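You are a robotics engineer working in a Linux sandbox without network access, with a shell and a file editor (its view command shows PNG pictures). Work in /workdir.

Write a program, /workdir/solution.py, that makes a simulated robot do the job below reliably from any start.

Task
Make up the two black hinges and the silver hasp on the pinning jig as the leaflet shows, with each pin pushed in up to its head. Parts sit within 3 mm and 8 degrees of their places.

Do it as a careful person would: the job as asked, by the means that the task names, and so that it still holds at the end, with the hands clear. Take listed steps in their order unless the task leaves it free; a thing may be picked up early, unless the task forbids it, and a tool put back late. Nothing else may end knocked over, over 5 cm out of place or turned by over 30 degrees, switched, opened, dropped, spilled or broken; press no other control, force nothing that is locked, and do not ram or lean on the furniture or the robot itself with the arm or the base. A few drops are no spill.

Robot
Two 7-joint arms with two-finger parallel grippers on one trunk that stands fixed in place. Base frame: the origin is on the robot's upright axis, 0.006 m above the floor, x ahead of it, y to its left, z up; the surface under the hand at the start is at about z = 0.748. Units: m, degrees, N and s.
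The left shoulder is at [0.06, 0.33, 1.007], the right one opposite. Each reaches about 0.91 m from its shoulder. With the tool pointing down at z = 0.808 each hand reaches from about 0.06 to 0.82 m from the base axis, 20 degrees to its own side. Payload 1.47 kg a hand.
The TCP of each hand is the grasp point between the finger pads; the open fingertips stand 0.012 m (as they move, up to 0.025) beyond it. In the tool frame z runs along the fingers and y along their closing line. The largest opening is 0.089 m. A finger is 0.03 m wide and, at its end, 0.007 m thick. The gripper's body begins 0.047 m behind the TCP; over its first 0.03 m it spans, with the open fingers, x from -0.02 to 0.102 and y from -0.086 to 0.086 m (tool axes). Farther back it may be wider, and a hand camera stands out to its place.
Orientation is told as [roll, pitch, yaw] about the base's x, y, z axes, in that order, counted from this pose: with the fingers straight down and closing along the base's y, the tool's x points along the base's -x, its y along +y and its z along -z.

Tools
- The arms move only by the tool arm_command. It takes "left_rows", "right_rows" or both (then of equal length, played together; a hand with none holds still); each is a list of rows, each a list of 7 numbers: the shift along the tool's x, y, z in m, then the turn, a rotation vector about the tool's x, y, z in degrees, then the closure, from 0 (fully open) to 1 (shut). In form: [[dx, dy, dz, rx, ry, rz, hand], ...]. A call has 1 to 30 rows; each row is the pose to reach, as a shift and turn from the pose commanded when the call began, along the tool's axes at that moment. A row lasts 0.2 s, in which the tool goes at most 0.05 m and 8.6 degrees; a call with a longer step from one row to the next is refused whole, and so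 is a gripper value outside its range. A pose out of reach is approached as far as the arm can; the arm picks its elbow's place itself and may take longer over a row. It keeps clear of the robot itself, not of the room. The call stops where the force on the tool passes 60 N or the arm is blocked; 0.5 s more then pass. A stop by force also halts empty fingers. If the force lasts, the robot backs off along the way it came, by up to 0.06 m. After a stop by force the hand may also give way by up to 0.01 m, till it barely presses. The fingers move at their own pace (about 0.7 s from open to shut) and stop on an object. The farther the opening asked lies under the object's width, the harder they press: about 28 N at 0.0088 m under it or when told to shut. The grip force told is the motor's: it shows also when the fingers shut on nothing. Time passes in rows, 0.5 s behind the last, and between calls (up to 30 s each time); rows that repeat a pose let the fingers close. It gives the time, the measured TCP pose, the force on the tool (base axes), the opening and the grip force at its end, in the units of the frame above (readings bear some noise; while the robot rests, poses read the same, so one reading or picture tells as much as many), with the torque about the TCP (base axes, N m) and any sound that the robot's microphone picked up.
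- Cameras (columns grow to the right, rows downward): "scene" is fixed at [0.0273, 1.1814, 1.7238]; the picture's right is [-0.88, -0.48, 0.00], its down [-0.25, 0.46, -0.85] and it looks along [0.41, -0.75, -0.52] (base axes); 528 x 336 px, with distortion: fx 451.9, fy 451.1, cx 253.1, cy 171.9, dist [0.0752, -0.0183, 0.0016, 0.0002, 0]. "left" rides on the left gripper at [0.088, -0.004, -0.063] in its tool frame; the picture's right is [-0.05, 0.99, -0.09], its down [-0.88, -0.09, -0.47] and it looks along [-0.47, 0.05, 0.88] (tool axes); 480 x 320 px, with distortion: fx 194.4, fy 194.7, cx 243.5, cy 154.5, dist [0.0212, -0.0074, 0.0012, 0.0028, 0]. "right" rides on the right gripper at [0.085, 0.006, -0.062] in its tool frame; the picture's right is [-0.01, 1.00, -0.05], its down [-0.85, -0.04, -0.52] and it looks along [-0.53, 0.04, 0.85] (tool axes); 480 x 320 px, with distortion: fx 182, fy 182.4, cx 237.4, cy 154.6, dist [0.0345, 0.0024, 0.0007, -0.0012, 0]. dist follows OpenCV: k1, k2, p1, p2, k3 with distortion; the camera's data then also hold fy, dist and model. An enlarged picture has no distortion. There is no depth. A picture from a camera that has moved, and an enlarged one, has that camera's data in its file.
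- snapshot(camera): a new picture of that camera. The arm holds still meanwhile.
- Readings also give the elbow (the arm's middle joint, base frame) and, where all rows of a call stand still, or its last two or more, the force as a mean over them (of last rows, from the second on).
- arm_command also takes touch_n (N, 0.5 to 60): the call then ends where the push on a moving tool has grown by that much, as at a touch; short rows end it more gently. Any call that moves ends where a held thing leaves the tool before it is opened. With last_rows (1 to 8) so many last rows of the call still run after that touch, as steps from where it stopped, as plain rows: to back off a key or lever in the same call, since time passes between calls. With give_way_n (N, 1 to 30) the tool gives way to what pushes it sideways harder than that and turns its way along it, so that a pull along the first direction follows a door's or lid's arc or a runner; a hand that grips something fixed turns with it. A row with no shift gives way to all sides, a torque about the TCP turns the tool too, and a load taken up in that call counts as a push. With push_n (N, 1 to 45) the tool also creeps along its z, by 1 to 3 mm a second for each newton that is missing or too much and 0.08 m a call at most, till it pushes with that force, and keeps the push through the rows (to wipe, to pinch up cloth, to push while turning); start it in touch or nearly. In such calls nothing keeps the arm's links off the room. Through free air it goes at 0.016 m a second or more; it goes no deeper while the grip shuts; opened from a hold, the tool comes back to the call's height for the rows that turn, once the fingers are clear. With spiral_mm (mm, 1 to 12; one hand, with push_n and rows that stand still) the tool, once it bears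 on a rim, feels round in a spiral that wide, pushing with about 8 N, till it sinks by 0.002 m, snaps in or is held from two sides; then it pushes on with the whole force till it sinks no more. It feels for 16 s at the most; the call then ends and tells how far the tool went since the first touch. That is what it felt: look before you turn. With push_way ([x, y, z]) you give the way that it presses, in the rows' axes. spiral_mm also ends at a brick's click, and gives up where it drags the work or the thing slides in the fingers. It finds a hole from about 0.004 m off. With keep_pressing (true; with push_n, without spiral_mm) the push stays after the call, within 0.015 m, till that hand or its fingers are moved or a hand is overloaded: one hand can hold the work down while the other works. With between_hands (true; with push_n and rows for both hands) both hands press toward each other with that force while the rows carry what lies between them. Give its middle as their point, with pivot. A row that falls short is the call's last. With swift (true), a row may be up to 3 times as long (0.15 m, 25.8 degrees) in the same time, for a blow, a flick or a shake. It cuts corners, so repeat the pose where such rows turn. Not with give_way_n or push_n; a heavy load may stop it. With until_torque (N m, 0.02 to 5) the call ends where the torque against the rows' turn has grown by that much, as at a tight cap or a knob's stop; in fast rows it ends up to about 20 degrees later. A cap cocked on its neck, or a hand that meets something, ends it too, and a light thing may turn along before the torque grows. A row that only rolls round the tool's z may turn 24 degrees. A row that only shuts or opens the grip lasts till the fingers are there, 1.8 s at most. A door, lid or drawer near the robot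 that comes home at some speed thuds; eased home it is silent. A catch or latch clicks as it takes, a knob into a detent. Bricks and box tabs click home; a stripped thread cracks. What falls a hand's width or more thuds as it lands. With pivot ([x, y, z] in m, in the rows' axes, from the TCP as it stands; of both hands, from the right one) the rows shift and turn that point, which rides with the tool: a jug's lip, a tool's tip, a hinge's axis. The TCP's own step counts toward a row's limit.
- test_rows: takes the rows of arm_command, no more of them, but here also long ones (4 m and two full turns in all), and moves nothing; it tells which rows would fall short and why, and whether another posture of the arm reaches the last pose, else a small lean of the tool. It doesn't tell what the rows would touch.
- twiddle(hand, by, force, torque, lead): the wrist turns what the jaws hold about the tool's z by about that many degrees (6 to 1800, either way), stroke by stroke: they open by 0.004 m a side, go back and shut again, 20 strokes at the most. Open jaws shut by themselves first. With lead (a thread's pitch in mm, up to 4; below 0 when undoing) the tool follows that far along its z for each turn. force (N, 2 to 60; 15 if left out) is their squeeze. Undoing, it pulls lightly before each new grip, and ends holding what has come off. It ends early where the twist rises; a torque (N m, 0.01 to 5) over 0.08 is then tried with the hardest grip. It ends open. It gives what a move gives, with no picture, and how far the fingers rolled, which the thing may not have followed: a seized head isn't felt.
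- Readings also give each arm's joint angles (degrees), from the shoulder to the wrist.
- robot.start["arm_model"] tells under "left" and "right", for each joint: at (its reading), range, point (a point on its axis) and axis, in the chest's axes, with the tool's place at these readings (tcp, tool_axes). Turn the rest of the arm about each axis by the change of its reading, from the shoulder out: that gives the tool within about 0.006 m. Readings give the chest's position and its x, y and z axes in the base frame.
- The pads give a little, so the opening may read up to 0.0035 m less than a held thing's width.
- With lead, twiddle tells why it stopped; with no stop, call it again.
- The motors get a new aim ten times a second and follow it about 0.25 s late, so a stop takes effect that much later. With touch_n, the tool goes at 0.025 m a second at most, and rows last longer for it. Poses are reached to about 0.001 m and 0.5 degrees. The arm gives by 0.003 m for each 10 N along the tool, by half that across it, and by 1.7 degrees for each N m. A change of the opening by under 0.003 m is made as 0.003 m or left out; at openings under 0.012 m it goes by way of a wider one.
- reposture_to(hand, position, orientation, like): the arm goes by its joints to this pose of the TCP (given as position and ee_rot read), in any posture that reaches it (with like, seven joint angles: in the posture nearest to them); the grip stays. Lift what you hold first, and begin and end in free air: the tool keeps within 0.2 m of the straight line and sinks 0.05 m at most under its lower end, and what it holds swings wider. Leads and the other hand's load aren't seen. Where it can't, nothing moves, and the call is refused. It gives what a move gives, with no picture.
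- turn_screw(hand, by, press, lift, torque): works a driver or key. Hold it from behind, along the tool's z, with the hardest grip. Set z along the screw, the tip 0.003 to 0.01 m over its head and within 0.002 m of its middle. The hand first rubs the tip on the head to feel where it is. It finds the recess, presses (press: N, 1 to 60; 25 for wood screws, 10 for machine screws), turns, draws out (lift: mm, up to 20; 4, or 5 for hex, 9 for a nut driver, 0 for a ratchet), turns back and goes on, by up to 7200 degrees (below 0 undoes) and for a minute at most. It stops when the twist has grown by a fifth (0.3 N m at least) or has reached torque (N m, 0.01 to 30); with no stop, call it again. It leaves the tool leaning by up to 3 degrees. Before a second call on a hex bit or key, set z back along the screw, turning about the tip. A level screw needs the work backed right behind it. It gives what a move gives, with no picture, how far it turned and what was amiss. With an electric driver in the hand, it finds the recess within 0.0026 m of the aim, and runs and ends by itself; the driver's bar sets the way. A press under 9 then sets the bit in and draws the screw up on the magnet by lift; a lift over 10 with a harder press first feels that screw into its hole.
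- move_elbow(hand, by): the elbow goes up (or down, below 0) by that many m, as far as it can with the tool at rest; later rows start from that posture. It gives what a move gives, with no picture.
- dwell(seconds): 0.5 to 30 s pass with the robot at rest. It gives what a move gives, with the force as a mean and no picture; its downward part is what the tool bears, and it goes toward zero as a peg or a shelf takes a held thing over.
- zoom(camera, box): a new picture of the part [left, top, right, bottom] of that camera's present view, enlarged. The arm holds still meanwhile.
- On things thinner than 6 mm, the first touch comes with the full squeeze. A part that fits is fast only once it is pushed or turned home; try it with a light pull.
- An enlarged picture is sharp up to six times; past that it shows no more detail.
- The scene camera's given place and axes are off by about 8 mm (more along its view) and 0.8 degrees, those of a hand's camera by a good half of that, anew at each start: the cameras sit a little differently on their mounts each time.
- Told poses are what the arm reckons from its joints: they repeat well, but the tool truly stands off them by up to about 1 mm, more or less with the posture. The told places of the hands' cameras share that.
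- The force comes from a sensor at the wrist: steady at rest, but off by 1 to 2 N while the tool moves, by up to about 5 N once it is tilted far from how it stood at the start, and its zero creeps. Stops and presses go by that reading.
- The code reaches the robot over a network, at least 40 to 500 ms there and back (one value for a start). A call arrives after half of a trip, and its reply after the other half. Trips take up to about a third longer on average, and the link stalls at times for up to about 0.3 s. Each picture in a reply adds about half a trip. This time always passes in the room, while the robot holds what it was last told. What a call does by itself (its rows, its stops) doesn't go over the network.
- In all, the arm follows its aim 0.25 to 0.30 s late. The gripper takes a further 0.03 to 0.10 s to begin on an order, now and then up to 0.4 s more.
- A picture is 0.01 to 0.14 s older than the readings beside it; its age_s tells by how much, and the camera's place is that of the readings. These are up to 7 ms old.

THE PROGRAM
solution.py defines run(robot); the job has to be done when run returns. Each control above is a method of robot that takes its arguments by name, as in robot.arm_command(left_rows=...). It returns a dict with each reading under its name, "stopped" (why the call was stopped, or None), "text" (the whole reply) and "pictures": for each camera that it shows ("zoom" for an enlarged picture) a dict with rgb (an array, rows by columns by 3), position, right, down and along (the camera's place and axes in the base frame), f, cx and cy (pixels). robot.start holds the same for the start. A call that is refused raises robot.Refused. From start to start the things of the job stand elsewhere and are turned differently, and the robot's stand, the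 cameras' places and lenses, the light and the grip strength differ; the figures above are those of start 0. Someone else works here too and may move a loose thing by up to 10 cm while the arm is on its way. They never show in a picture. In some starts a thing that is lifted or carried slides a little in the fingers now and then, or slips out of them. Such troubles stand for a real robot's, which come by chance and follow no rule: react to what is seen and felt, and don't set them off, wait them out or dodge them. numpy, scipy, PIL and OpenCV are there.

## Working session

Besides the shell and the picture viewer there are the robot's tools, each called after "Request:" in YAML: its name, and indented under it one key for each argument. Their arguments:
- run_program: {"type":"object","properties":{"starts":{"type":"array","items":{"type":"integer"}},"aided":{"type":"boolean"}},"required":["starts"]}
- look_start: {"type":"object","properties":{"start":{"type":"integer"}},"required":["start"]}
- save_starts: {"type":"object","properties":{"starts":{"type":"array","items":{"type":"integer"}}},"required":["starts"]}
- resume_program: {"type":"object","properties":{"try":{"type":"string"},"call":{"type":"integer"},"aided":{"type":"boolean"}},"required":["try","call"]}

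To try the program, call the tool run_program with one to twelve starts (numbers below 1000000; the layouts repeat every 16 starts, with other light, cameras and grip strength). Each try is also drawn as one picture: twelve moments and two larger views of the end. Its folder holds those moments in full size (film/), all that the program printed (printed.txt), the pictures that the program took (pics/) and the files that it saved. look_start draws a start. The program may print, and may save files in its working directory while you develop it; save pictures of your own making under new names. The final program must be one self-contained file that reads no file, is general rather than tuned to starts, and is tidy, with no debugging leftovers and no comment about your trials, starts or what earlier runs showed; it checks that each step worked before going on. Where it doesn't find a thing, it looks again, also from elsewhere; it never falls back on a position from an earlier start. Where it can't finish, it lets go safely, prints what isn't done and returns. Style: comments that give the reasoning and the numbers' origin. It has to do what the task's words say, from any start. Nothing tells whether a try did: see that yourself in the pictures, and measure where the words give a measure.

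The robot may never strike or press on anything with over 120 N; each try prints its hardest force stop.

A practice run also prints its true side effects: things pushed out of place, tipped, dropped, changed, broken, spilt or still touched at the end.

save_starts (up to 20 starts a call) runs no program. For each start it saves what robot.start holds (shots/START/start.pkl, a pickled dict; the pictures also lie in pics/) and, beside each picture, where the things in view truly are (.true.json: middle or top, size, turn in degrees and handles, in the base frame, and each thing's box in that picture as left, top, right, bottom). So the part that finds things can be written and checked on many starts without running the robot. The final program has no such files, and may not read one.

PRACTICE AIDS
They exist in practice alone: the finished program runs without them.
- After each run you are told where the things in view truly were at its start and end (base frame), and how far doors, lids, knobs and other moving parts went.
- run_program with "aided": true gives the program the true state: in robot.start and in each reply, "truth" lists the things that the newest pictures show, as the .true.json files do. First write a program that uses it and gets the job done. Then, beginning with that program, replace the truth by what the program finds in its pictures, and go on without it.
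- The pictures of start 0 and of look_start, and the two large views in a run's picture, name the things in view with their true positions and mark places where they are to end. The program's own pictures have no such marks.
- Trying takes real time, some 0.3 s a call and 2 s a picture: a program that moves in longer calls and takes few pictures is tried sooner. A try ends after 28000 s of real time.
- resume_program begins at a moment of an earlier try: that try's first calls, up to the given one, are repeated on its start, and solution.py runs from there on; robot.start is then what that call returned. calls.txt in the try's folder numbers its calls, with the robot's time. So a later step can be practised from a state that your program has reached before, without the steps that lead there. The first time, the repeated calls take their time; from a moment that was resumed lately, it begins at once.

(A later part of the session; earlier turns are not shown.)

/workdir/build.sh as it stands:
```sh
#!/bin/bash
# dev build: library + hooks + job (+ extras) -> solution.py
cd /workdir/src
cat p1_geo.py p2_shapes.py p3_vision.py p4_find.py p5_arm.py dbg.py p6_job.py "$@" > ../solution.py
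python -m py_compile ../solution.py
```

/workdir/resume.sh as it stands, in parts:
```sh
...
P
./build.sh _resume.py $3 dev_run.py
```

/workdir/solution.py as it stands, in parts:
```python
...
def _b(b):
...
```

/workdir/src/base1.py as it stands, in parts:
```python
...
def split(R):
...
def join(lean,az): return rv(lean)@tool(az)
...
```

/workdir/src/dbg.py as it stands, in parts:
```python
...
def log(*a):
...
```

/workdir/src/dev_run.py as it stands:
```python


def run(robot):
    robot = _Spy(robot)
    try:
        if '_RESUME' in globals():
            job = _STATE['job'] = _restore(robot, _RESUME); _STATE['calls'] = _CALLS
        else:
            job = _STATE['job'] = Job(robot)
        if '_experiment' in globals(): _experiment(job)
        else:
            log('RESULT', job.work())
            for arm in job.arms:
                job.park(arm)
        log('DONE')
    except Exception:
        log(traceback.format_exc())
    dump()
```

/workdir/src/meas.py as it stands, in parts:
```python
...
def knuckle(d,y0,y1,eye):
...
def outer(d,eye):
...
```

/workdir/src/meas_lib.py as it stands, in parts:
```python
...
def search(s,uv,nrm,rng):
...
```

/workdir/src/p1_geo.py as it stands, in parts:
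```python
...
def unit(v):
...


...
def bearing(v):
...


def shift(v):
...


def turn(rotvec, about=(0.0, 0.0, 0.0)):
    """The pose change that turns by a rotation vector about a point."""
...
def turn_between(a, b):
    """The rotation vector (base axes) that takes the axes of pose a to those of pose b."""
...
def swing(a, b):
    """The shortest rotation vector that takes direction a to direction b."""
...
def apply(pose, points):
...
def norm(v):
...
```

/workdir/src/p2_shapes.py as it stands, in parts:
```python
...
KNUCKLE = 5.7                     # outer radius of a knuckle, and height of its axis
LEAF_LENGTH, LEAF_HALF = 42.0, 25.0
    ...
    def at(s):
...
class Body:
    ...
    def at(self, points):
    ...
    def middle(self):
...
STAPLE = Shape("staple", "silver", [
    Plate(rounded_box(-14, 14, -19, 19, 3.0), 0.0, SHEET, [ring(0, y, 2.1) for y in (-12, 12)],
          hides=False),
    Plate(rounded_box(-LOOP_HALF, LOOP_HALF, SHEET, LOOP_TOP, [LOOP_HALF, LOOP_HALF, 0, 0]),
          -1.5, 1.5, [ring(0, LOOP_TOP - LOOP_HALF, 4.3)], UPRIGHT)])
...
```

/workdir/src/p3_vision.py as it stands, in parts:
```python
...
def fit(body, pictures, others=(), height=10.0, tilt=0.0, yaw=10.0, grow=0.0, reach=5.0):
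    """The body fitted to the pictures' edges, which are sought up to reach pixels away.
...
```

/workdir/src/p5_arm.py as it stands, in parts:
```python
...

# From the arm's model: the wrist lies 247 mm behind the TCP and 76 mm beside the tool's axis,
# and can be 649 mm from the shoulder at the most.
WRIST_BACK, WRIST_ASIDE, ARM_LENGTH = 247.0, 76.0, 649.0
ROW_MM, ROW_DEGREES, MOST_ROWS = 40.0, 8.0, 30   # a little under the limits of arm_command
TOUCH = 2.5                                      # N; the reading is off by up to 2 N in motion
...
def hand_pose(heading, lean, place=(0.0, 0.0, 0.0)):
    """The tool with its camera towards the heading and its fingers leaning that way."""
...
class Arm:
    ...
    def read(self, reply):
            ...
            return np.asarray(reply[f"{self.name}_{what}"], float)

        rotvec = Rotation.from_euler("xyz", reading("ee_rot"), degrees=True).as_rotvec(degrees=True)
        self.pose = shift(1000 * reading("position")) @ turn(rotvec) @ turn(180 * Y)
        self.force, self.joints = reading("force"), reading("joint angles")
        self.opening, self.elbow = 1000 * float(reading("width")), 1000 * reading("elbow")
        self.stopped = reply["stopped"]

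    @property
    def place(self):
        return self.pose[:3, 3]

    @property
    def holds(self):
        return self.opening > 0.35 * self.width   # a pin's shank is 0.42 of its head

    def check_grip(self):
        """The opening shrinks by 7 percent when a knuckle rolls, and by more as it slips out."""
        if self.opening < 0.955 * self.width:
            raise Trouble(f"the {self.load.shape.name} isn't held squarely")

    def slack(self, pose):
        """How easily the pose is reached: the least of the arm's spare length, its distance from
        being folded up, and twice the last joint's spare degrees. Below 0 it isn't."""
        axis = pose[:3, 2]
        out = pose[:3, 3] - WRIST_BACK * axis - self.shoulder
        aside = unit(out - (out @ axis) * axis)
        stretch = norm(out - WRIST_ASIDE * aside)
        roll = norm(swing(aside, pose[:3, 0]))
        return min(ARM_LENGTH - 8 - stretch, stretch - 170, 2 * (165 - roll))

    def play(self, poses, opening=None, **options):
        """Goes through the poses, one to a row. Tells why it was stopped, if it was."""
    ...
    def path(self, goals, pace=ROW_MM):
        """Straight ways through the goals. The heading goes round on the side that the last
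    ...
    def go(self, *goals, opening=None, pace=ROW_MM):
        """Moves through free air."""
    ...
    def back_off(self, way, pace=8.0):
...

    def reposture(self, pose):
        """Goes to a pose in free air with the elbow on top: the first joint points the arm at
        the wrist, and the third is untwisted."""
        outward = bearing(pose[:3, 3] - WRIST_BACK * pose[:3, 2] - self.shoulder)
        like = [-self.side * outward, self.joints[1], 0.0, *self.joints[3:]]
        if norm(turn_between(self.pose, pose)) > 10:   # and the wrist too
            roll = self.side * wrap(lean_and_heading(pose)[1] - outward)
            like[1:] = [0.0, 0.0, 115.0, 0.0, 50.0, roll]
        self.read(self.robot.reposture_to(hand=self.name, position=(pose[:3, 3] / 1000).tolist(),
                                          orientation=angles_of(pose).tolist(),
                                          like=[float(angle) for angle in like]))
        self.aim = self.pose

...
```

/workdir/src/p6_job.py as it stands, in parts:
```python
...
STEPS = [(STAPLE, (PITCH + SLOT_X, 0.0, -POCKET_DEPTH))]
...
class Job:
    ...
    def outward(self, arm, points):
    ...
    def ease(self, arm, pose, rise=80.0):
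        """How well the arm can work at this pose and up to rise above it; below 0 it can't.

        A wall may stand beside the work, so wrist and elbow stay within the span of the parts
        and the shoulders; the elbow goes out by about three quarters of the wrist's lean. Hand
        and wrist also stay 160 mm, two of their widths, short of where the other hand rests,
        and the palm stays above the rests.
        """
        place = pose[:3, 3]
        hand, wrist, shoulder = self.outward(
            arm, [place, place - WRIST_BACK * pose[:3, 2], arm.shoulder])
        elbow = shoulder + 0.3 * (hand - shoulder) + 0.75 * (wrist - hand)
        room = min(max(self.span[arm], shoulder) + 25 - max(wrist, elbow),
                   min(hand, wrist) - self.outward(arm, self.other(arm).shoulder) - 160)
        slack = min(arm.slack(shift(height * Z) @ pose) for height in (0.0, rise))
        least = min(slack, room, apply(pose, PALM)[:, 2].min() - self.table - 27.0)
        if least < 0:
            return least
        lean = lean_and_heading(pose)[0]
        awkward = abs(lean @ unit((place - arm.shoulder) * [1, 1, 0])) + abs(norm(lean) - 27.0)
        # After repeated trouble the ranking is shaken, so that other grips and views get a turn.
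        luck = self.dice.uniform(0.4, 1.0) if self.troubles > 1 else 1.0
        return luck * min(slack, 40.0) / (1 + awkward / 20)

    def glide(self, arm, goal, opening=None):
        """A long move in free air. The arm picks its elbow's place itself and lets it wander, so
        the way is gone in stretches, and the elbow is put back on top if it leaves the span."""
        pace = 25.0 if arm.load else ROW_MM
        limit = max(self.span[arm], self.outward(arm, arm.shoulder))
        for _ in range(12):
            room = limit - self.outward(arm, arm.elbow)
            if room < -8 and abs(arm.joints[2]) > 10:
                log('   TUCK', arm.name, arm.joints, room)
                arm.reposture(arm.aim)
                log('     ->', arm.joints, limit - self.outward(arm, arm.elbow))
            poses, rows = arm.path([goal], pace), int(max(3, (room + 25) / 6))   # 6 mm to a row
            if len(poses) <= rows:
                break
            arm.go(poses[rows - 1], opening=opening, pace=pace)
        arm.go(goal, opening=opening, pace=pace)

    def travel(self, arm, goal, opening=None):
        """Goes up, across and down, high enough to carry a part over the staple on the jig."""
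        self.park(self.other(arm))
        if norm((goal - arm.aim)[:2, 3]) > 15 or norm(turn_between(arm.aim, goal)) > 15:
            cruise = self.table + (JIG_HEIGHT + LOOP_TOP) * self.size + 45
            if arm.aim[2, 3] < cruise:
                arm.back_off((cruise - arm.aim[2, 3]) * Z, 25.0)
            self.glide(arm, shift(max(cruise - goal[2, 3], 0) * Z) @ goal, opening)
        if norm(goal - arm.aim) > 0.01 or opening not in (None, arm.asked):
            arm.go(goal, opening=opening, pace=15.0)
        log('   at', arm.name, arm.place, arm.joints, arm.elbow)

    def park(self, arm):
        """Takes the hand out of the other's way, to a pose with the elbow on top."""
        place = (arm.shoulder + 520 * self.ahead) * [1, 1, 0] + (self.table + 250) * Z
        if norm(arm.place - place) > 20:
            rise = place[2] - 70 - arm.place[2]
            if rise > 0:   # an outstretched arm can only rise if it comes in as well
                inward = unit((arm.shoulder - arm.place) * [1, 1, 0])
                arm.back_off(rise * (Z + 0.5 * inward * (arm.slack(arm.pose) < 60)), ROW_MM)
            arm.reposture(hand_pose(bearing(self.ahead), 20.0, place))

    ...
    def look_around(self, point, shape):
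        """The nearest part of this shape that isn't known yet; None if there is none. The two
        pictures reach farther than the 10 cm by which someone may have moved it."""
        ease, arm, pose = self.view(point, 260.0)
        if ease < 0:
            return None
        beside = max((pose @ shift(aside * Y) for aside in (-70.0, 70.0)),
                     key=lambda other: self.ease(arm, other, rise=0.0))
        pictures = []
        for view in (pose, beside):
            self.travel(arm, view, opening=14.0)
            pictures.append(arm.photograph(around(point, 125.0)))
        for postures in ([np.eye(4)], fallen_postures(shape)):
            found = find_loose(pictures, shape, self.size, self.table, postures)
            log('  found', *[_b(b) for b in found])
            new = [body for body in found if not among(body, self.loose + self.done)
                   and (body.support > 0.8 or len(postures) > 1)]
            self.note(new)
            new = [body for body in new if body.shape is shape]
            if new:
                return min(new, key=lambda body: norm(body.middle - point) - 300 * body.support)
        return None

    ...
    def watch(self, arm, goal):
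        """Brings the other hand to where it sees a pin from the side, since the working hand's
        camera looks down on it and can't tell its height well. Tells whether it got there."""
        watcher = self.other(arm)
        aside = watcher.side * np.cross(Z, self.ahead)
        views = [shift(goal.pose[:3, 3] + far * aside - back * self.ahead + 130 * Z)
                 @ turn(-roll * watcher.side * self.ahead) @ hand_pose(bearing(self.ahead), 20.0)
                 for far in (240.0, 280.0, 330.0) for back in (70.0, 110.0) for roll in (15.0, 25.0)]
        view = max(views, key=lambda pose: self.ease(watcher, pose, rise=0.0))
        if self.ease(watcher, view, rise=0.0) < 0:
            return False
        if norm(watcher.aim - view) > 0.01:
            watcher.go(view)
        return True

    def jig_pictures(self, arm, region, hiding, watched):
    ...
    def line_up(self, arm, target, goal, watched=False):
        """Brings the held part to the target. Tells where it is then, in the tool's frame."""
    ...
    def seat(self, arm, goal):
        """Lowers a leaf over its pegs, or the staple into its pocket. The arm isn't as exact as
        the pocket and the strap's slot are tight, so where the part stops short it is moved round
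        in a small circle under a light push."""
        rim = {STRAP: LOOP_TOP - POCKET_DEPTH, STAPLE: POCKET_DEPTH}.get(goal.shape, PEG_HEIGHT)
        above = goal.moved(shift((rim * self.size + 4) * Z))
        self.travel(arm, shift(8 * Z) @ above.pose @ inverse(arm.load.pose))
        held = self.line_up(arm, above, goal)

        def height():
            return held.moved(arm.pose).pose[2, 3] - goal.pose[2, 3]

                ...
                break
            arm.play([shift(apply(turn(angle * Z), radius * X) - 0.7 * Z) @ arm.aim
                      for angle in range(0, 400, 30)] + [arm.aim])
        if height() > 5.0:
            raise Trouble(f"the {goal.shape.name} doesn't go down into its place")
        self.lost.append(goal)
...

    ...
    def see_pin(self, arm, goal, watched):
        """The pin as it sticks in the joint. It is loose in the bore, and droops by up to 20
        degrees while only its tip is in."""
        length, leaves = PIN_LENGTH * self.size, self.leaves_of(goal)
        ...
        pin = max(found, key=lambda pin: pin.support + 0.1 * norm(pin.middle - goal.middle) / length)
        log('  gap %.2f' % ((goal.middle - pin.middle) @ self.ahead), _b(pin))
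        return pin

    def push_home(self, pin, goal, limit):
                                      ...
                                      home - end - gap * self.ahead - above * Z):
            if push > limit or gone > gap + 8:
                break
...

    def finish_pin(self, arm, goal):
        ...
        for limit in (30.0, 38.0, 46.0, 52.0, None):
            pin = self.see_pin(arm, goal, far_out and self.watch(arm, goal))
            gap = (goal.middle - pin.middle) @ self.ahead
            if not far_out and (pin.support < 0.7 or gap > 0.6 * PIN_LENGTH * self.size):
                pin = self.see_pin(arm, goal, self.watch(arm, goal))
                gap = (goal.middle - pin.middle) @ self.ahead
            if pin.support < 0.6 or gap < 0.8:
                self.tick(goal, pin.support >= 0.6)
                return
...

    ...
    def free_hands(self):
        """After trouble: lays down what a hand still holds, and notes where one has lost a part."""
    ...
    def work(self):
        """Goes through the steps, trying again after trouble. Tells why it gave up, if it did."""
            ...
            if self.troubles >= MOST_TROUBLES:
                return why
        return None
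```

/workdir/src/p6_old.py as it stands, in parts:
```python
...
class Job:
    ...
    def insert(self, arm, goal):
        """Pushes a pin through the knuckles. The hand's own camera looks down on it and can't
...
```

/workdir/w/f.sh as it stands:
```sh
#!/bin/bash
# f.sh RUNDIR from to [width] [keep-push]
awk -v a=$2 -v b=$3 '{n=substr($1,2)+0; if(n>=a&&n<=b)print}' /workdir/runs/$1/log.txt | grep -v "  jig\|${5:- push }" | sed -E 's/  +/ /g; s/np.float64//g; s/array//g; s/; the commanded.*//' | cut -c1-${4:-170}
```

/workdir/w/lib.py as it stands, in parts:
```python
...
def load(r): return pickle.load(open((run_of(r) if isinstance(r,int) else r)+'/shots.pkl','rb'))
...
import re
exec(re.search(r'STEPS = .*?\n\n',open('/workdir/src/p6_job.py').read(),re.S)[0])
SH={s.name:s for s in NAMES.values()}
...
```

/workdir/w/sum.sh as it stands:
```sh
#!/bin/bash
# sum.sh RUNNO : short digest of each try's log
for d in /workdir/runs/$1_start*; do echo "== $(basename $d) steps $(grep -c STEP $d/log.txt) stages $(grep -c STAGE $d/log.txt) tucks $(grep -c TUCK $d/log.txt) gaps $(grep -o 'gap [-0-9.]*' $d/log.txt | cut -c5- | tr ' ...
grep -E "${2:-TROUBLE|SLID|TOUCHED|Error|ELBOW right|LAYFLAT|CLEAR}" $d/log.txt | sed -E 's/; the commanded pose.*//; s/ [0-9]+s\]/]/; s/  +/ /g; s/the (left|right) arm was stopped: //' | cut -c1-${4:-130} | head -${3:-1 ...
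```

```bash
cd /workdir && cat > w/joints.py <<'P'
import re,sys,glob,numpy as np
np.set_printoptions(suppress=True,linewidth=200,precision=0)
def vs(l): return [np.array(v.split(),float) for v in re.findall(r'\[([-0-9. e+]+)\]',l)]
A=[]
for d in sorted(sum((glob.glob(f'/workdir/runs/{r}_start*') for r in sys.argv[1:]),[])):
    R=[np.r_[tuple(vs(l))] for l in open(d+'/log.txt') if re.search(r'\]    at ',l)]
    R=np.array(R); A.append(R)
    print(d[-7:],len(R),'j3>60:',(abs(R[:,5])>60).sum(),'j5>80:',(abs(R[:,7])>80).sum(),'min elbow-hand z %.0f'%(R[:,12]-R[:,2]).min(),'max j4 %.0f'%R[:,6].max(), 'min j2 %.0f'%R[:,4].min(),'minx %.0f'%R[:,0].min())
P
python w/joints.py 025 026 027; w/f.sh 027_start43 361 380 165 | grep " at \|found"; grep -h "placed outer hasp" runs/02[567]*/log.txt | grep -o "sup [0-9.]*" | cut -c5- | sort -n | head -12 | tr '\n' ' '; echo; grep -h "   jig " runs/02[567]*/log.txt | grep -o "sup [0-9.]*" | cut -c5- | sort -n | head -12 | tr '\n' ' '; echo;  grep -h " held " runs/02[567]*/log.txt | grep -o "sup [0-9.]*" | cut -c5- | sort -n | head -12 | tr '\n' ' '; echo; grep -h " look " runs/02[567]*/log.txt | grep -o "sup [0-9.]*" | cut -c5- | sort -n | head -12 | tr '\n' ' '; python - <<'P'
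import pickle
s=pickle.load(open(sorted(__import__('glob').glob('/workdir/shots/*/start.pkl'))[0],'rb'))
m=s['arm_model']['right']; print(); print(m['range']); print(m['point'])
P
```

```text
start28 55 j3>60: 3 j5>80: 4 min elbow-hand z 290 max j4 166 min j2 -14 minx 290
start32 60 j3>60: 0 j5>80: 0 min elbow-hand z 279 max j4 154 min j2 -17 minx 478
start33 51 j3>60: 0 j5>80: 0 min elbow-hand z 207 max j4 156 min j2 -41 minx 417
start34 54 j3>60: 0 j5>80: 0 min elbow-hand z 236 max j4 147 min j2 -35 minx 413
start35 72 j3>60: 0 j5>80: 1 min elbow-hand z 284 max j4 158 min j2 -14 minx 394
start36 53 j3>60: 19 j5>80: 0 min elbow-hand z 273 max j4 154 min j2 -46 minx 463
start37 50 j3>60: 0 j5>80: 0 min elbow-hand z 268 max j4 145 min j2 -7 minx 448
start38 58 j3>60: 4 j5>80: 1 min elbow-hand z 306 max j4 162 min j2 -36 minx 432
start39 53 j3>60: 0 j5>80: 0 min elbow-hand z 299 max j4 153 min j2 -9 minx 412
start40 50 j3>60: 0 j5>80: 0 min elbow-hand z 228 max j4 146 min j2 -25 minx 421
start41 55 j3>60: 0 j5>80: 1 min elbow-hand z 279 max j4 164 min j2 -13 minx 432
start42 55 j3>60: 1 j5>80: 0 min elbow-hand z 201 max j4 160 min j2 -54 minx 389
start43 67 j3>60: 0 j5>80: 0 min elbow-hand z 212 max j4 163 min j2 -48 minx 337
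start45 52 j3>60: 0 j5>80: 0 min elbow-hand z 256 max j4 144 min j2 -3 minx 543
start46 78 j3>60: 0 j5>80: 1 min elbow-hand z 302 max j4 162 min j2 -16 minx 329
start47 57 j3>60: 0 j5>80: 0 min elbow-hand z 274 max j4 163 min j2 -14 minx 358
[366 509s] at right [337.4 -65.4 997.8] [ 28.4 -40.4 15.6 157. 19. 33.1 -13.5] [ -80.2 -390. 1263.1]
[368 510s] at right [ 385.9 -116.1 997.2] [ 26. -37.1 5.3 155.7 17.6 32.8 -24.6] [ -63.8 -385.2 1271.9]
[369 510s] found inner hinge leaf [394.1 -11.4 847. ] yaw 133.9 tilt 0.0 sup 0.99 | err [-0.9 0.6 1. ] yaw 134.0 tilt 0
[377 525s] at left [412. -22.1 923.8] [ 16.3 16.2 14.1 109.5 36.2 71.3 -122.8] [ 181.9 281. 1273.9]
0.27 0.71 0.71 0.71 0.72 0.73 0.75 0.76 0.76 0.76 0.77 0.77 
0.48 0.50 0.52 0.52 0.53 0.53 0.54 0.54 0.54 0.54 0.54 0.55 
0.72 0.72 0.73 0.73 0.74 0.75 0.75 0.77 0.77 0.79 0.79 0.80 
0.04 0.04 0.77 0.77 0.79 0.79 0.81 0.82 0.82 0.83 0.83 0.84 
[[-175.0, 175.0], [-116.0, 118.0], [-175.0, 175.0], [-3.0, 181.0], [-175.0, 175.0], [-95.0, 178.0], [-175.0, 175.0]]
[[0.06, -0.33, 0.0], [0.06, -0.33, 0.0], [0.0309, -0.3694, 0.2889], [0.0764, -0.3444, 0.2969], [0.3789, -0.1706, 0.2567], [0.3789, -0.1706, 0.2567], [0.4441, -0.1317, 0.1597]]
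```

```bash
cd /workdir && cat > w/ed.py <<'P'
class Ed:
    def __init__(s,p): s.p='/workdir/src/'+p; s.s=open(s.p).read()
    def __call__(s,a,b):
        assert s.s.count(a)==1,(s.s.count(a),a)
        s.s=s.s.replace(a,b); open(s.p,'w').write(s.s)
P
python - <<'P'
import sys; sys.path.insert(0,'w')
from ed import Ed
rep=Ed('p5_arm.py')
rep('''# From the arm's model: the wrist lies 247 mm behind the TCP and 76 mm beside the tool's axis,
# and can be 649 mm from the shoulder at the most.
WRIST_BACK, WRIST_ASIDE, ARM_LENGTH = 247.0, 76.0, 649.0
''','''# From the arm's model: where the wrist lies, counted from the TCP, and the two long links.
WRIST_BACK, WRIST_ASIDE, UPPER_ARM, FOREARM = 247.0, 76.0, 298.0, 351.0
''')
rep('''    def slack(self, pose):
        """How easily the pose is reached: the least of the arm's spare length, its distance from
        being folded up, and twice the last joint's spare degrees. Below 0 it isn't."""
        axis = pose[:3, 2]
        out = pose[:3, 3] - WRIST_BACK * axis - self.shoulder
        aside = unit(out - (out @ axis) * axis)
        stretch = norm(out - WRIST_ASIDE * aside)
        roll = norm(swing(aside, pose[:3, 0]))
        return min(ARM_LENGTH - 8 - stretch, stretch - 170, 2 * (165 - roll))
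''','''    def wrist_for(self, pose):
        """The way from the shoulder to the wrist, and the last joint's degrees off its middle."""
        axis = pose[:3, 2]
        out = pose[:3, 3] - WRIST_BACK * axis - self.shoulder
        aside = unit(out - (out @ axis) * axis)
        return out - WRIST_ASIDE * aside, norm(swing(aside, pose[:3, 0]))

    def elbow_for(self, pose):
        """Where the elbow is if it stays on top. It goes behind the shoulder as the arm folds."""
        wrist = self.wrist_for(pose)[0]
        way, stretch = unit(wrist), norm(wrist)
        along = (UPPER_ARM ** 2 + stretch ** 2 - FOREARM ** 2) / (2 * stretch)
        above = np.sqrt(max(UPPER_ARM ** 2 - along ** 2, 0.0))
        return self.shoulder + along * way + above * unit(Z - way[2] * way)

    def slack(self, pose):
        """How easily the pose is reached: the least of the arm's spare length, its distance from
        being folded up, and twice the last joint's spare degrees. Below 0 it isn't."""
        wrist, roll = self.wrist_for(pose)
        return min(UPPER_ARM + FOREARM - 8 - norm(wrist), norm(wrist) - 170, 2 * (165 - roll))
''')
rep('''    def check_grip(self):''','''    @property
    def twisted(self):
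        """Whether the elbow has wandered far off the top, or the wrist has flipped over."""
        return abs(self.joints[2]) > 60 or abs(self.joints[4]) > 90

    def check_grip(self):''')
rep('''    def reposture(self, pose):
        """Goes to a pose in free air with the elbow on top: the first joint points the arm at
        the wrist, and the third is untwisted."""
''','''    def reposture(self, pose, wrist_too=True):
        """Goes to a pose in free air with the elbow on top: the first joint points the arm at
        the wrist, and the third is untwisted."""
''')
rep('''        if norm(turn_between(self.pose, pose)) > 10:   # and the wrist too
''','''        if wrist_too:
''')
rep=Ed('p6_job.py')
rep('arm.reposture(arm.aim)','arm.reposture(arm.aim, wrist_too=False)')
rep('''        hand, wrist, shoulder = self.outward(
            arm, [place, place - WRIST_BACK * pose[:3, 2], arm.shoulder])
        elbow = shoulder + 0.3 * (hand - shoulder) + 0.75 * (wrist - hand)
''','''        hand, wrist, elbow, shoulder = self.outward(
            arm, [place, place - WRIST_BACK * pose[:3, 2], arm.elbow_for(pose), arm.shoulder])
        elbow = max(elbow, shoulder + 0.3 * (hand - shoulder) + 0.75 * (wrist - hand))
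''')
rep('''the elbow goes out by about three quarters of the wrist's lean.''','''the elbow may drift out by three quarters of the wrist's lean.''')
rep('''            if arm.aim[2, 3] < cruise:
''','''            if arm.twisted and not arm.load:
                self.park(arm)
            if arm.aim[2, 3] < cruise:
''')
rep('''            if rise > 0:   # an outstretched arm can only rise if it comes in as well
                inward = unit((arm.shoulder - arm.place) * [1, 1, 0])
                arm.back_off(rise * (Z + 0.5 * inward * (arm.slack(arm.pose) < 60)), ROW_MM)
''','''            if rise > 0:   # an arm that is stretched out or folded up can't rise straight
                homeward = unit((place - arm.place) * [1, 1, 0]) * (arm.slack(arm.pose) < 60)
                arm.play(arm.path([shift(rise * (Z + 0.6 * homeward)) @ arm.aim]))
''')
rep('''        ease, arm, pose = self.view(point, 260.0)
        if ease < 0:
            return None
''','''        for distance in (260.0, 210.0, 170.0):
            ease, arm, pose = self.view(point, distance)
            if ease > 0:
                break
        else:
            return None
''')
rep('''        views = [shift(goal.pose[:3, 3] + far * aside - back * self.ahead + 130 * Z)
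                 @ turn(-roll * watcher.side * self.ahead) @ hand_pose(bearing(self.ahead), 20.0)
                 for far in (240.0, 280.0, 330.0) for back in (70.0, 110.0) for roll in (15.0, 25.0)]
        view = max(views, key=lambda pose: self.ease(watcher, pose, rise=0.0))
        if self.ease(watcher, view, rise=0.0) < 0:
            return False
        if norm(watcher.aim - view) > 0.01:
            watcher.go(view)
        return True
''','''        for distances, rolls in (((240.0, 280.0, 330.0), (15.0, 25.0)), ((205.0,), (0.0, 10.0))):
            views = [shift(goal.pose[:3, 3] + far * aside - back * self.ahead + 130 * Z)
                     @ turn(-roll * watcher.side * self.ahead) @ hand_pose(bearing(self.ahead), 20.0)
                     for far in distances for back in (70.0, 110.0) for roll in rolls]
            view = max(views, key=lambda pose: self.ease(watcher, pose, rise=0.0))
            if self.ease(watcher, view, rise=0.0) > 0:
                if norm(watcher.aim - view) > 0.01:
                    watcher.go(view)
                return True
        log('   UNWATCHED')
        return False
''')
rep('''            arm.play([shift(apply(turn(angle * Z), radius * X) - 0.7 * Z) @ arm.aim
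                      for angle in range(0, 400, 30)] + [arm.aim])
''','''            pressed = shift(-press * Z) @ arm.aim
            arm.play([shift(apply(turn(angle * Z), radius * X)) @ pressed
                      for angle in range(0, 400, 30)] + [shift(0.7 * Z) @ pressed])
''')
rep('''        held = self.line_up(arm, above, goal)

''','''        held = self.line_up(arm, above, goal)
        press = 2.2 if goal.shape is STAPLE else 0.7   # 3 N to the mm; more would pry a leaf loose

''')
rep('gone > gap + 8:','gone > gap + 13:')
rep('''        """The pin as it sticks in the joint. It is loose in the bore, and droops by up to 20
        degrees while only its tip is in."""''','''        """The pin as it sticks in the joint, and the gap between its head and the knuckle. It is
        loose in the bore, and droops by up to 20 degrees while only its tip is in."""''')
rep('''        log('  gap %.2f' % ((goal.middle - pin.middle) @ self.ahead), _b(pin))
        return pin
''','''        outer = fit(leaves[0], pictures[:1], [leaves[1], pin], height=0.0)   # it has play on its pegs
        mouth = (outer if outer.support > 0.5 else leaves[0]).at([0.0, -LEAF_HALF, KNUCKLE])
        log('  gap %.2f' % ((mouth - pin.pose[:3, 3]) @ self.ahead), 'jig %.2f leaf %.2f' % ((goal.middle - pin.middle) @ self.ahead, outer.support), _b(pin))
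        return pin, (mouth - pin.pose[:3, 3]) @ self.ahead
''')
rep('''            pin = self.see_pin(arm, goal, far_out and self.watch(arm, goal))
            gap = (goal.middle - pin.middle) @ self.ahead
''','''            pin, gap = self.see_pin(arm, goal, far_out and self.watch(arm, goal))
''')
rep('''                pin = self.see_pin(arm, goal, self.watch(arm, goal))
                gap = (goal.middle - pin.middle) @ self.ahead
            if pin.support < 0.6 or gap < 0.8:
''','''                pin, gap = self.see_pin(arm, goal, self.watch(arm, goal))
            if pin.support < 0.6 or gap < 0.6:   # the gap is measured to about 0.3 mm
''')
P
cat > src/p0_head.py <<'P'
"""Makes up two black hinges and a silver hasp on the pinning jig, in the leaflet's order.

The hands' cameras find the jig and the parts by fitting their known shapes to the edges in the
pictures; a touch on the jig gives its height and the size of the kit. Each part is pinched, looked
at again over the jig and lowered into its place. Each pin is started with the fingers round its
head and pushed home with a fingertip. Every step ends with a look at the result, and a part that
has been moved, has slid or has fallen is sought and taken again.
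"""
P
cat > src/p7_run.py <<'P'
def run(robot):
    job = Job(robot)
    why = job.work()
    job.withdraw()
    if why:
        undone = [goal.shape for goal in job.to_do] or [shape for shape, _ in STEPS]
        print(f"Not finished, because {why}.",
              f"Still to be put in place: {', '.join(shape.name for shape in undone)}.")
    else:
        print("Both hinges and the hasp are made up, with each pin in up to its head.")
P
python - <<'P'
import sys; sys.path.insert(0,'w')
from ed import Ed
rep=Ed('p6_job.py')
rep('''                return why
        return None
''','''                return why
        return None

    def withdraw(self):
        """Lays down what is still held, and takes both hands clear of the work."""
        if self.jig is None:
            return
        for _ in range(3):
            try:
                self.free_hands()
                for arm in sorted(self.arms, key=lambda arm: -arm.place[2]):
                    self.park(arm)
                return
            except (Trouble, self.robot.Refused) as trouble:
                why = str(trouble)
        print(f"The hands couldn't be taken clear, because {why}.")
''')
rep=Ed('dev_run.py')
rep('''            for arm in job.arms:
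                job.park(arm)
''','''            job.withdraw()
''')
P
cat > final.sh <<'E'
#!/bin/bash
# final build: no hooks, log lines stripped -> solution.py
cd /workdir/src
cat p0_head.py p1_geo.py p2_shapes.py p3_vision.py p4_find.py p5_arm.py p6_job.py p7_run.py | grep -vE "^\s*(for b in found: )?log\(" > ../solution.py
cd ..; python -m py_compile solution.py; python -m pyflakes solution.py 2>&1 | head; grep -nE "[^.]log\(|_STATE|_b\(" solution.py; awk 'length>100{print FILENAME": "FNR": "length}' solution.py | tr '\n' ' '; wc -l solution.py
E
chmod +x final.sh; ./final.sh
```

```text
python3.13: No module named pyflakes
solution.py: 1048: 102 solution.py: 1521: 103 solution.py: 1532: 103 solution.py: 1567: 101 solution.py: 1703: 101 solution.py: 1704: 102 1846 solution.py
```

Request:
run_program:
  starts: [48]

```text
start 48: the program ran to its end; ended at 1144 s after 743 calls; force stops 0; side effects: none; picture: runs/028_start48/film.png
truly, at the start (base frame, m): outer hinge leaf middle [0.67, 0.193, 0.776], turned -136.0 degrees; inner hinge leaf middle [0.617, -0.156, 0.775], turned -155.0 degrees; long hinge pin middle [0.655, 0.038, 0.773], turned -97.0 degrees; outer hinge leaf middle [0.608, 0.134, 0.776], turned -136.0 degrees; inner hinge leaf middle [0.606, -0.257, 0.775], turned -95.0 degrees; long hinge pin middle [0.65, 0.002, 0.773], turned -97.0 degrees; outer hasp leaf middle [0.731, 0.253, 0.776], turned -136.0 degrees; slotted hasp strap middle [0.596, -0.377, 0.775], turned -95.0 degrees; long hinge pin middle [0.646, -0.035, 0.773], turned -97.0 degrees; trunk staple middle [0.71, -0.199, 0.762], turned -113.0 degrees; outer leaf board middle [0.671, 0.195, 0.759], turned -136.0 degrees; pin board middle [0.648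, -0.025, 0.761], turned -97.0 degrees; inner leaf board middle [0.604, -0.283, 0.758], turned -95.0 degrees
truly, at the end (base frame, m): outer hinge leaf middle [0.791, -0.019, 0.789], turned -95.0 degrees; inner hinge leaf middle [0.801, 0.067, 0.789], turned -97.0 degrees; long hinge pin middle [0.797, 0.087, 0.789], turned -95.0 degrees; outer hinge leaf middle [0.806, 0.107, 0.789], turned -95.0 degrees; inner hinge leaf middle [0.786, -0.059, 0.789], turned -98.0 degrees; long hinge pin middle [0.65, -0.015, 0.762], turned 71.0 degrees; outer hasp leaf middle [0.776, -0.144, 0.789], turned -97.0 degrees; slotted hasp strap middle [0.768, -0.212, 0.789], turned -97.0 degrees; long hinge pin middle [0.782, -0.038, 0.789], turned 85.0 degrees; trunk staple middle [0.764, -0.241, 0.793], turned -97.0 degrees; inner leaf board middle [0.604, -0.284, 0.758], turned -95.0 degrees; outer leaf board middle [0.671, 0.195, 0.759], turned -136.0 degrees; pin board middle [0.647, -0.013, 0.761], turned -103.0 degrees; large thumb nut middle [0.706, 0.593, 0.765], turned -116.0 degrees
Not finished, because the fingers missed the pin. Still to be put in place: pin.
```

```bash
cd /workdir; ./build.sh dev_run.py
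```

```text
(no output)
```

Request:
run_program:
  starts: [48,54]
  aided: true

```text
start 48: the program ran to its end; ended at 1015 s after 707 calls; force stops 0; side effects: none; picture: runs/029_start48/film.png
truly, at the start (base frame, m): outer hinge leaf middle [0.67, 0.193, 0.776], turned -136.0 degrees; inner hinge leaf middle [0.617, -0.156, 0.775], turned -155.0 degrees; long hinge pin middle [0.655, 0.038, 0.773], turned -97.0 degrees; outer hinge leaf middle [0.608, 0.134, 0.776], turned -136.0 degrees; inner hinge leaf middle [0.606, -0.257, 0.775], turned -95.0 degrees; long hinge pin middle [0.65, 0.002, 0.773], turned -97.0 degrees; outer hasp leaf middle [0.731, 0.253, 0.776], turned -136.0 degrees; slotted hasp strap middle [0.596, -0.377, 0.775], turned -95.0 degrees; long hinge pin middle [0.646, -0.035, 0.773], turned -97.0 degrees; trunk staple middle [0.71, -0.199, 0.762], turned -113.0 degrees; outer leaf board middle [0.671, 0.195, 0.759], turned -136.0 degrees; pin board middle [0.648, -0.025, 0.761], turned -97.0 degrees; inner leaf board middle [0.604, -0.283, 0.758], turned -95.0 degrees
truly, at the end (base frame, m): outer hinge leaf middle [0.791, -0.019, 0.789], turned -95.0 degrees; inner hinge leaf middle [0.801, 0.067, 0.789], turned -97.0 degrees; long hinge pin middle [0.782, -0.038, 0.789], turned -96.0 degrees; outer hinge leaf middle [0.806, 0.107, 0.789], turned -95.0 degrees; inner hinge leaf middle [0.787, -0.059, 0.789], turned -99.0 degrees; long hinge pin middle [0.797, 0.087, 0.789], turned -95.0 degrees; outer hasp leaf middle [0.776, -0.144, 0.789], turned -95.0 degrees; slotted hasp strap middle [0.768, -0.213, 0.789], turned -97.0 degrees; long hinge pin middle [0.767, -0.164, 0.789], turned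 -95.0 degrees; trunk staple middle [0.764, -0.241, 0.793], turned -97.0 degrees; inner leaf board middle [0.604, -0.283, 0.758], turned -95.0 degrees; outer leaf board middle [0.671, 0.194, 0.759], turned -136.0 degrees; pin board middle [0.649, -0.026, 0.761], turned -97.0 degrees; large thumb nut middle [0.706, 0.593, 0.765], turned -116.0 degrees

start 54: the program ran to its end; ended at 942 s after 578 calls; force stops 0; side effects: none; picture: runs/029_start54/film.png
truly, at the start (base frame, m): outer hinge leaf middle [0.641, 0.228, 0.748], turned -146.0 degrees; inner hinge leaf middle [0.583, -0.262, 0.748], turned -87.0 degrees; long hinge pin middle [0.557, -0.014, 0.749], turned -58.0 degrees; outer hinge leaf middle [0.578, 0.185, 0.748], turned -146.0 degrees; inner hinge leaf middle [0.587, -0.34, 0.748], turned -87.0 degrees; long hinge pin middle [0.576, -0.045, 0.749], turned -58.0 degrees; outer hasp leaf middle [0.705, 0.27, 0.748], turned -146.0 degrees; slotted hasp strap middle [0.593, -0.443, 0.748], turned -87.0 degrees; long hinge pin middle [0.596, -0.077, 0.749], turned -58.0 degrees; trunk staple middle [0.512, -0.315, 0.735], turned 134.0 degrees; pin board middle [0.592, -0.068, 0.737], turned -58.0 degrees; outer leaf board middle [0.643, 0.229, 0.733], turned -146.0 degrees; inner leaf board middle [0.588, -0.362, 0.733], turned -87.0 degrees
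truly, at the end (base frame, m): outer hinge leaf middle [0.726, -0.066, 0.757], turned -96.0 degrees; inner hinge leaf middle [0.736, 0.004, 0.757], turned -100.0 degrees; long hinge pin middle [0.704, -0.185, 0.757], turned -97.0 degrees; outer hinge leaf middle [0.74, 0.037, 0.757], turned -96.0 degrees; inner hinge leaf middle [0.721, -0.099, 0.757], turned -99.0 degrees; long hinge pin middle [0.733, 0.021, 0.757], turned -96.0 degrees; outer hasp leaf middle [0.712, -0.17, 0.757], turned -96.0 degrees; slotted hasp strap middle [0.703, -0.226, 0.757], turned -99.0 degrees; long hinge pin middle [0.718, -0.082, 0.757], turned -96.0 degrees; trunk staple middle [0.7, -0.249, 0.76], turned 82.0 degrees; inner leaf board middle [0.588, -0.362, 0.733], turned -87.0 degrees; outer leaf board middle [0.643, 0.228, 0.733], turned -146.0 degrees; large thumb nut middle [0.633, 0.424, 0.739], turned -107.0 degrees; large thumb nut middle [0.648, 0.472, 0.739], turned -107.0 degrees; back stop middle [0.71, 0.477, 0.747], turned -107.0 degrees; plate board middle [0.71, 0.477, 0.733], turned -107.0 degrees
```

```bash
cd /workdir; w/sum.sh 029 "TROUBLE|TOUCHED|Error|ELBOW right|LAYFLAT|CLEAR|UNWATCHED" 24 110
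```

```text
== 029_start48 steps 14 stages 1 tucks 1 gaps 41.43 -0.46 41.39 -0.06 41.62 -0.33  [705 1010s] RESULT None
[69] TROUBLE stopped in row 4 (right hand): the held thing left the tool
[87] TROUBLE the staple isn't where it was
[168] TROUBLE the inner hinge leaf isn't held squarely
[550] ELBOW right 16 [26.0, -18.4, -35.9, 149.9, -26.8, 16.8, 17.4]
[603] TROUBLE stopped in row 3 (right hand): the held thing left the tool
== 029_start54 steps 10 stages 1 tucks 1 gaps 34.73 -0.37 34.31 -0.19 33.57 0.19  [576 936s] RESULT None
[448] ELBOW right 16 [36.3, -23.1, -67.0, 152.8, -53.6, 12.4, 28.0]
[450] ELBOW right 22 [34.9, -26.1, -64.6, 152.3, -53.0, 15.9, 27.4]
```

```bash
cd /workdir && ls runs/028_start48/pics | grep png | tail -42 | tr '\n' ' '; grep -n zoom runs/028_start48/calls.txt | tail -44 | awk -F'[: ]' '{printf "%s ",$2}'; python - <<'P'
import glob,cv2,numpy as np
F=sorted(glob.glob('/workdir/runs/028_start48/pics/*.png'))[-42:][:20]
ims=[cv2.putText(cv2.resize(cv2.imread(f),(320,213)),f.split('/')[-1],(3,14),0,0.45,(0,255,255)) for f in F]
cv2.imwrite('/workdir/w/a.png',np.vstack([np.hstack(ims[i:i+4]) for i in range(0,20,4)]))
P
```

```text
612_zoom.png 615_zoom.png 618_zoom.png 621_zoom.png 623_zoom.png 634_zoom.png 636_zoom.png 642_zoom.png 646_zoom.png 648_zoom.png 652_zoom.png 654_zoom.png 664_zoom.png 666_zoom.png 671_zoom.png 673_zoom.png 682_zoom.png 684_zoom.png 690_zoom.png 692_zoom.png 700_zoom.png 702_zoom.png 705_zoom.png 707_zoom.png 719_zoom.png 721_zoom.png 725_zoom.png 727_zoom.png 742_zoom.png 744_zoom.png 747_zoom.png 749_zoom.png 752_zoom.png 754_zoom.png 766_zoom.png 768_zoom.png 771_zoom.png 773_zoom.png 783_zoom.png 785_zoom.png 789_zoom.png 791_zoom.png 550 553 559 562 565 568 570 580 582 588 592 594 598 600 609 611 616 618 627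 629 634 636 644 646 649 651 663 665 668 670 685 687 690 692 695 697 708 710 713 715 725 727 730 732 
```

View /workdir/w/a.png

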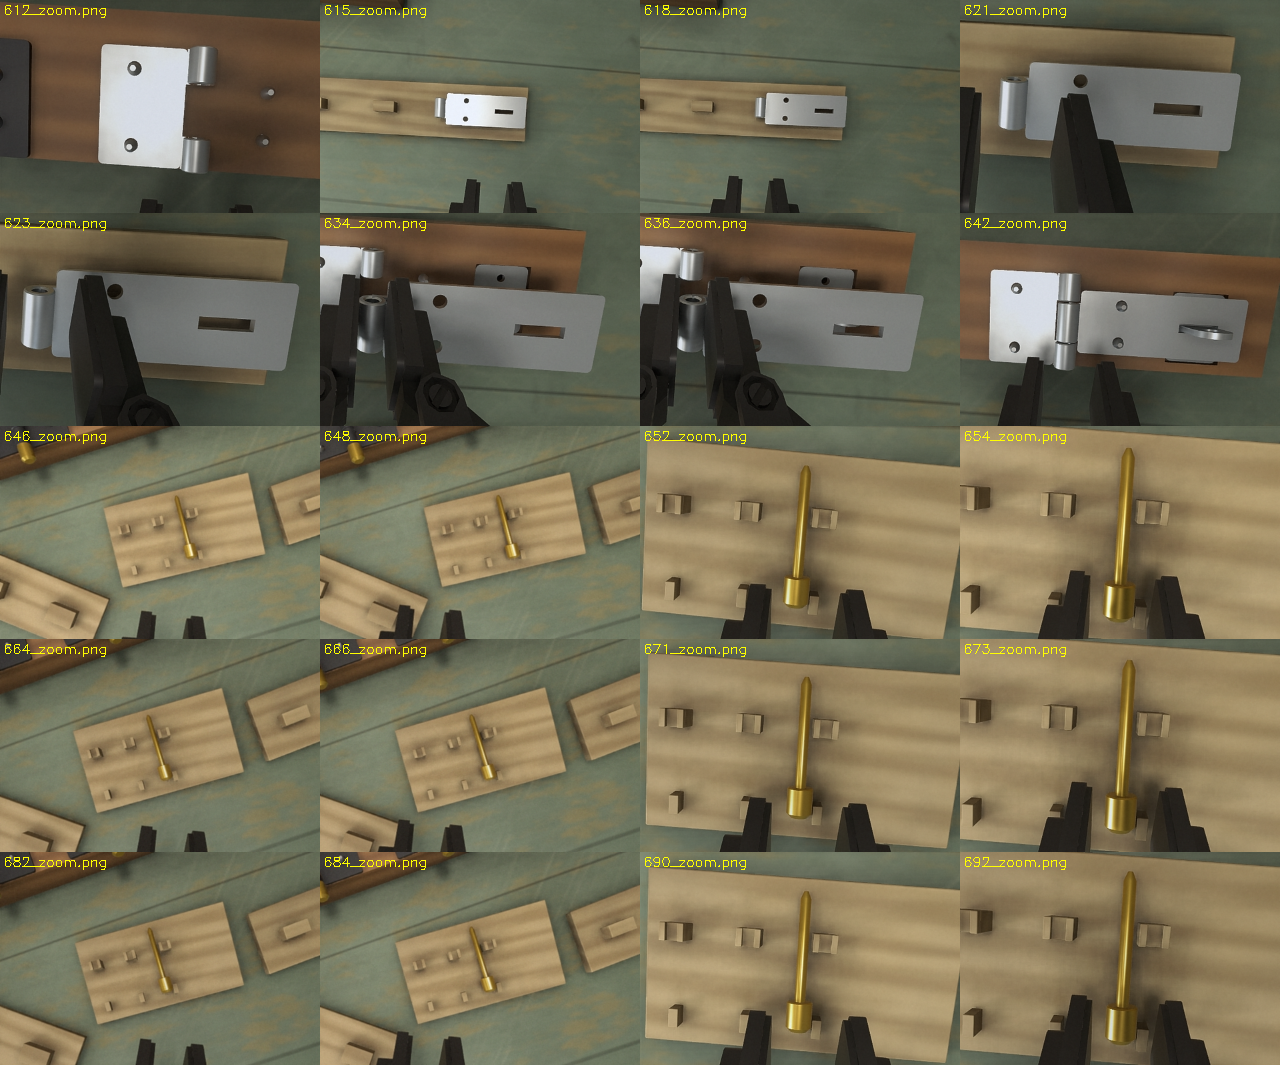

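```bash
cd /workdir && sed -n '/^class Shape/,$p' src/p2_shapes.py
```

```text
class Shape:
    def __init__(self, name, colour, pieces):
        self.name, self.colour, self.pieces = name, colour, pieces
        self.hull = np.vstack([piece.hull for piece in pieces])
        self.middle = (self.hull.min(0) + self.hull.max(0)) / 2


class Body:
    """A shape with a pose and a size; support is the share of its edges that a picture showed."""

    def __init__(self, shape, pose, size=1.0, support=0.0):
        self.shape, self.pose, self.size, self.support = shape, pose, size, support

    def at(self, points):
        return apply(self.pose, self.size * np.asarray(points, float))

    def local(self, points):
        return apply(inverse(self.pose), points) / self.size

    def moved(self, change):
        return Body(self.shape, change @ self.pose, self.size, self.support)

    def covers(self, point, margin):
        """Whether the point lies within the margin of the body, as seen from above."""
        half = np.ptp(self.shape.hull, axis=0) / 2 + margin / self.size
        return bool((np.abs(self.local(point) - self.shape.middle) < half)[:2].all())

    def overlaps(self, other):
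        return self.covers(other.middle, 8.0) or other.covers(self.middle, 8.0)

    @property
    def middle(self):
        return self.at(self.shape.middle)

    @property
    def tilt(self):
        return norm(swing(Z, self.pose[:3, 2]))

    @property
    def corners(self):
        return self.at(self.shape.hull)


# Every part's axes are those of the jig once the part is in its place: x along the jig towards
# the pocket, y the way the pins go in, z up. A leaf's origin lies under the middle of its
# hinge axis, the staple's under its middle, a pin's on its axis where the head begins.
ALONG_Y = turn([-90, 0, 0])
UPRIGHT = turn([90, 0, 0])


def leaf_shape(name, colour, side, length, half_width, hole_y, knuckles, slots=()):
    x0, x1 = sorted([6.3 * side, length * side])
    holes = [ring(HOLE_X * side, y, 2.9) for y in (-hole_y, hole_y)] + list(slots)
    pieces = [Plate(rounded_box(x0, x1, -half_width, half_width, 2.0), 0.0, SHEET, holes)]
    for y0, y1 in knuckles:
        profile = [(y0, KNUCKLE - 0.5), (y0 + 0.5, KNUCKLE), (y1 - 0.5, KNUCKLE),
                   (y1, KNUCKLE - 0.5)]
        pieces.append(Turned(profile, shift([0, 0, KNUCKLE]) @ ALONG_Y))
        pieces.append(Block([2.0 * side, 8.0 * side], [y0 + 0.5, y1 - 0.5], [0.0, SHEET]))
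    return Shape(name, colour, pieces)


END_KNUCKLES, MIDDLE_KNUCKLE = [(-LEAF_HALF, -11.2), (11.2, LEAF_HALF)], [(-10.3, 10.3)]
OUTER = leaf_shape("outer hinge leaf", "black", -1, LEAF_LENGTH, LEAF_HALF, OUTER_HOLE_Y,
                   END_KNUCKLES)
HASP = leaf_shape("outer hasp leaf", "silver", -1, LEAF_LENGTH, LEAF_HALF, OUTER_HOLE_Y,
                  END_KNUCKLES)
INNER = leaf_shape("inner hinge leaf", "black", 1, LEAF_LENGTH, LEAF_HALF, INNER_HOLE_Y,
                   MIDDLE_KNUCKLE)
STRAP = leaf_shape("hasp strap", "silver", 1, 94.0, 17.0, INNER_HOLE_Y, MIDDLE_KNUCKLE,
                   [rounded_box(SLOT_X - 10.2, SLOT_X + 10.2, -2.4, 2.4, 0.0)])
STAPLE = Shape("staple", "silver", [
    Plate(rounded_box(-14, 14, -19, 19, 3.0), 0.0, SHEET, [ring(0, y, 2.1) for y in (-12, 12)],
          hides=False),
    Plate(rounded_box(-LOOP_HALF, LOOP_HALF, SHEET, LOOP_TOP, [LOOP_HALF, LOOP_HALF, 0, 0]),
          -1.5, 1.5, [ring(0, LOOP_TOP - LOOP_HALF, 4.3)], UPRIGHT)])
PIN = Shape("pin", "brass", [
    Turned([(-HEAD_LENGTH, 3.85), (-11.6, HEAD_RADIUS), (-0.5, HEAD_RADIUS), (0, 5.3)], ALONG_Y),
    Turned([(0, 2.45), (47.4, 2.45), (PIN_LENGTH, 1.0)], ALONG_Y)])


def unrolled(body):
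    """A pin's roll means nothing; it is told with its x axis level."""
    if body.shape is not PIN:
        return body
    pose = body.pose.copy()
    pose[:3, 0] = unit(np.cross(pose[:3, 1], Z))
    pose[:3, 2] = np.cross(pose[:3, 0], pose[:3, 1])
    return Body(PIN, pose, body.size, body.support)


# The jig's origin lies on its top, under the middle hinge. Its near side is flush with the
# leaves, so that the pins' heads hang free.
JIG_X, JIG_Y, JIG_HEIGHT = (-170.0, 225.0), (-LEAF_HALF, 40.0), 32.0
PEG_PLACES = [(joint * PITCH + x, side * y) for joint in (-1, 0, 1) for side in (-1, 1)
              for x, y in ((-HOLE_X, OUTER_HOLE_Y), (HOLE_X, INNER_HOLE_Y))]
JIG = Shape("jig", "wood", [
    Plate(rounded_box(*JIG_X, *JIG_Y, 0.0), 0.0, 0.0,
          [rounded_box(PITCH + SLOT_X - 14.55, PITCH + SLOT_X + 14.55, -19.55, 19.55, 0.0)],
          hides=False, spacing=3.0),
    *[Turned([(0, 2.6), (2.6, 2.6), (5.0, 2.15), (PEG_HEIGHT, 1.15)], shift([x, y, 0]), True)
      for x, y in PEG_PLACES]])

# The fingers, in the tool frame.
FULL_OPENING = 88.9
PAD_HALF, FINGER_THICKNESS = 15.0, 7.0


def fingertip_reach(opening):
    """How far the tips stand beyond the TCP: they swing on links 55 mm long, from the 12 mm of
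    the open hand to 25 mm at the most, as the robot's description has it."""
    return np.sqrt(55.0 ** 2 - (opening / 2 - 9.0) ** 2) - 30.0


def finger_shape(opening):
    """Each finger is a pad, a plate behind it and a rib, and hangs on a link. The measures are
    those of its silhouette; z counts from the tip and y outwards from the pad's face."""
    tip, pieces = fingertip_reach(opening), []
    for side in (-1, 1):
        for half, end, radius, ys in [(14.83, -1.0, 3.5, (0.04, 2.1)),
                                      (15.63, -1.74, 0.5, (1.56, 7.0)),
                                      (7.5, -10.65, 0.5, (5.0, 14.0))]:
            pieces.append(Slab(rounded_box(-half, half, tip - 38, tip + end, radius),
                               side * (opening / 2 + np.array(ys))))
        for half, end, ys in [(15.0, -36.0, (0.0, 7.0)), (14.0, -36.0, (5.0, 18.5))]:
            pieces.append(Block([-half, half], side * (opening / 2 + np.array(ys)),
                                [tip - 70, tip + end]))
    return Shape("fingers", "black", pieces)
```

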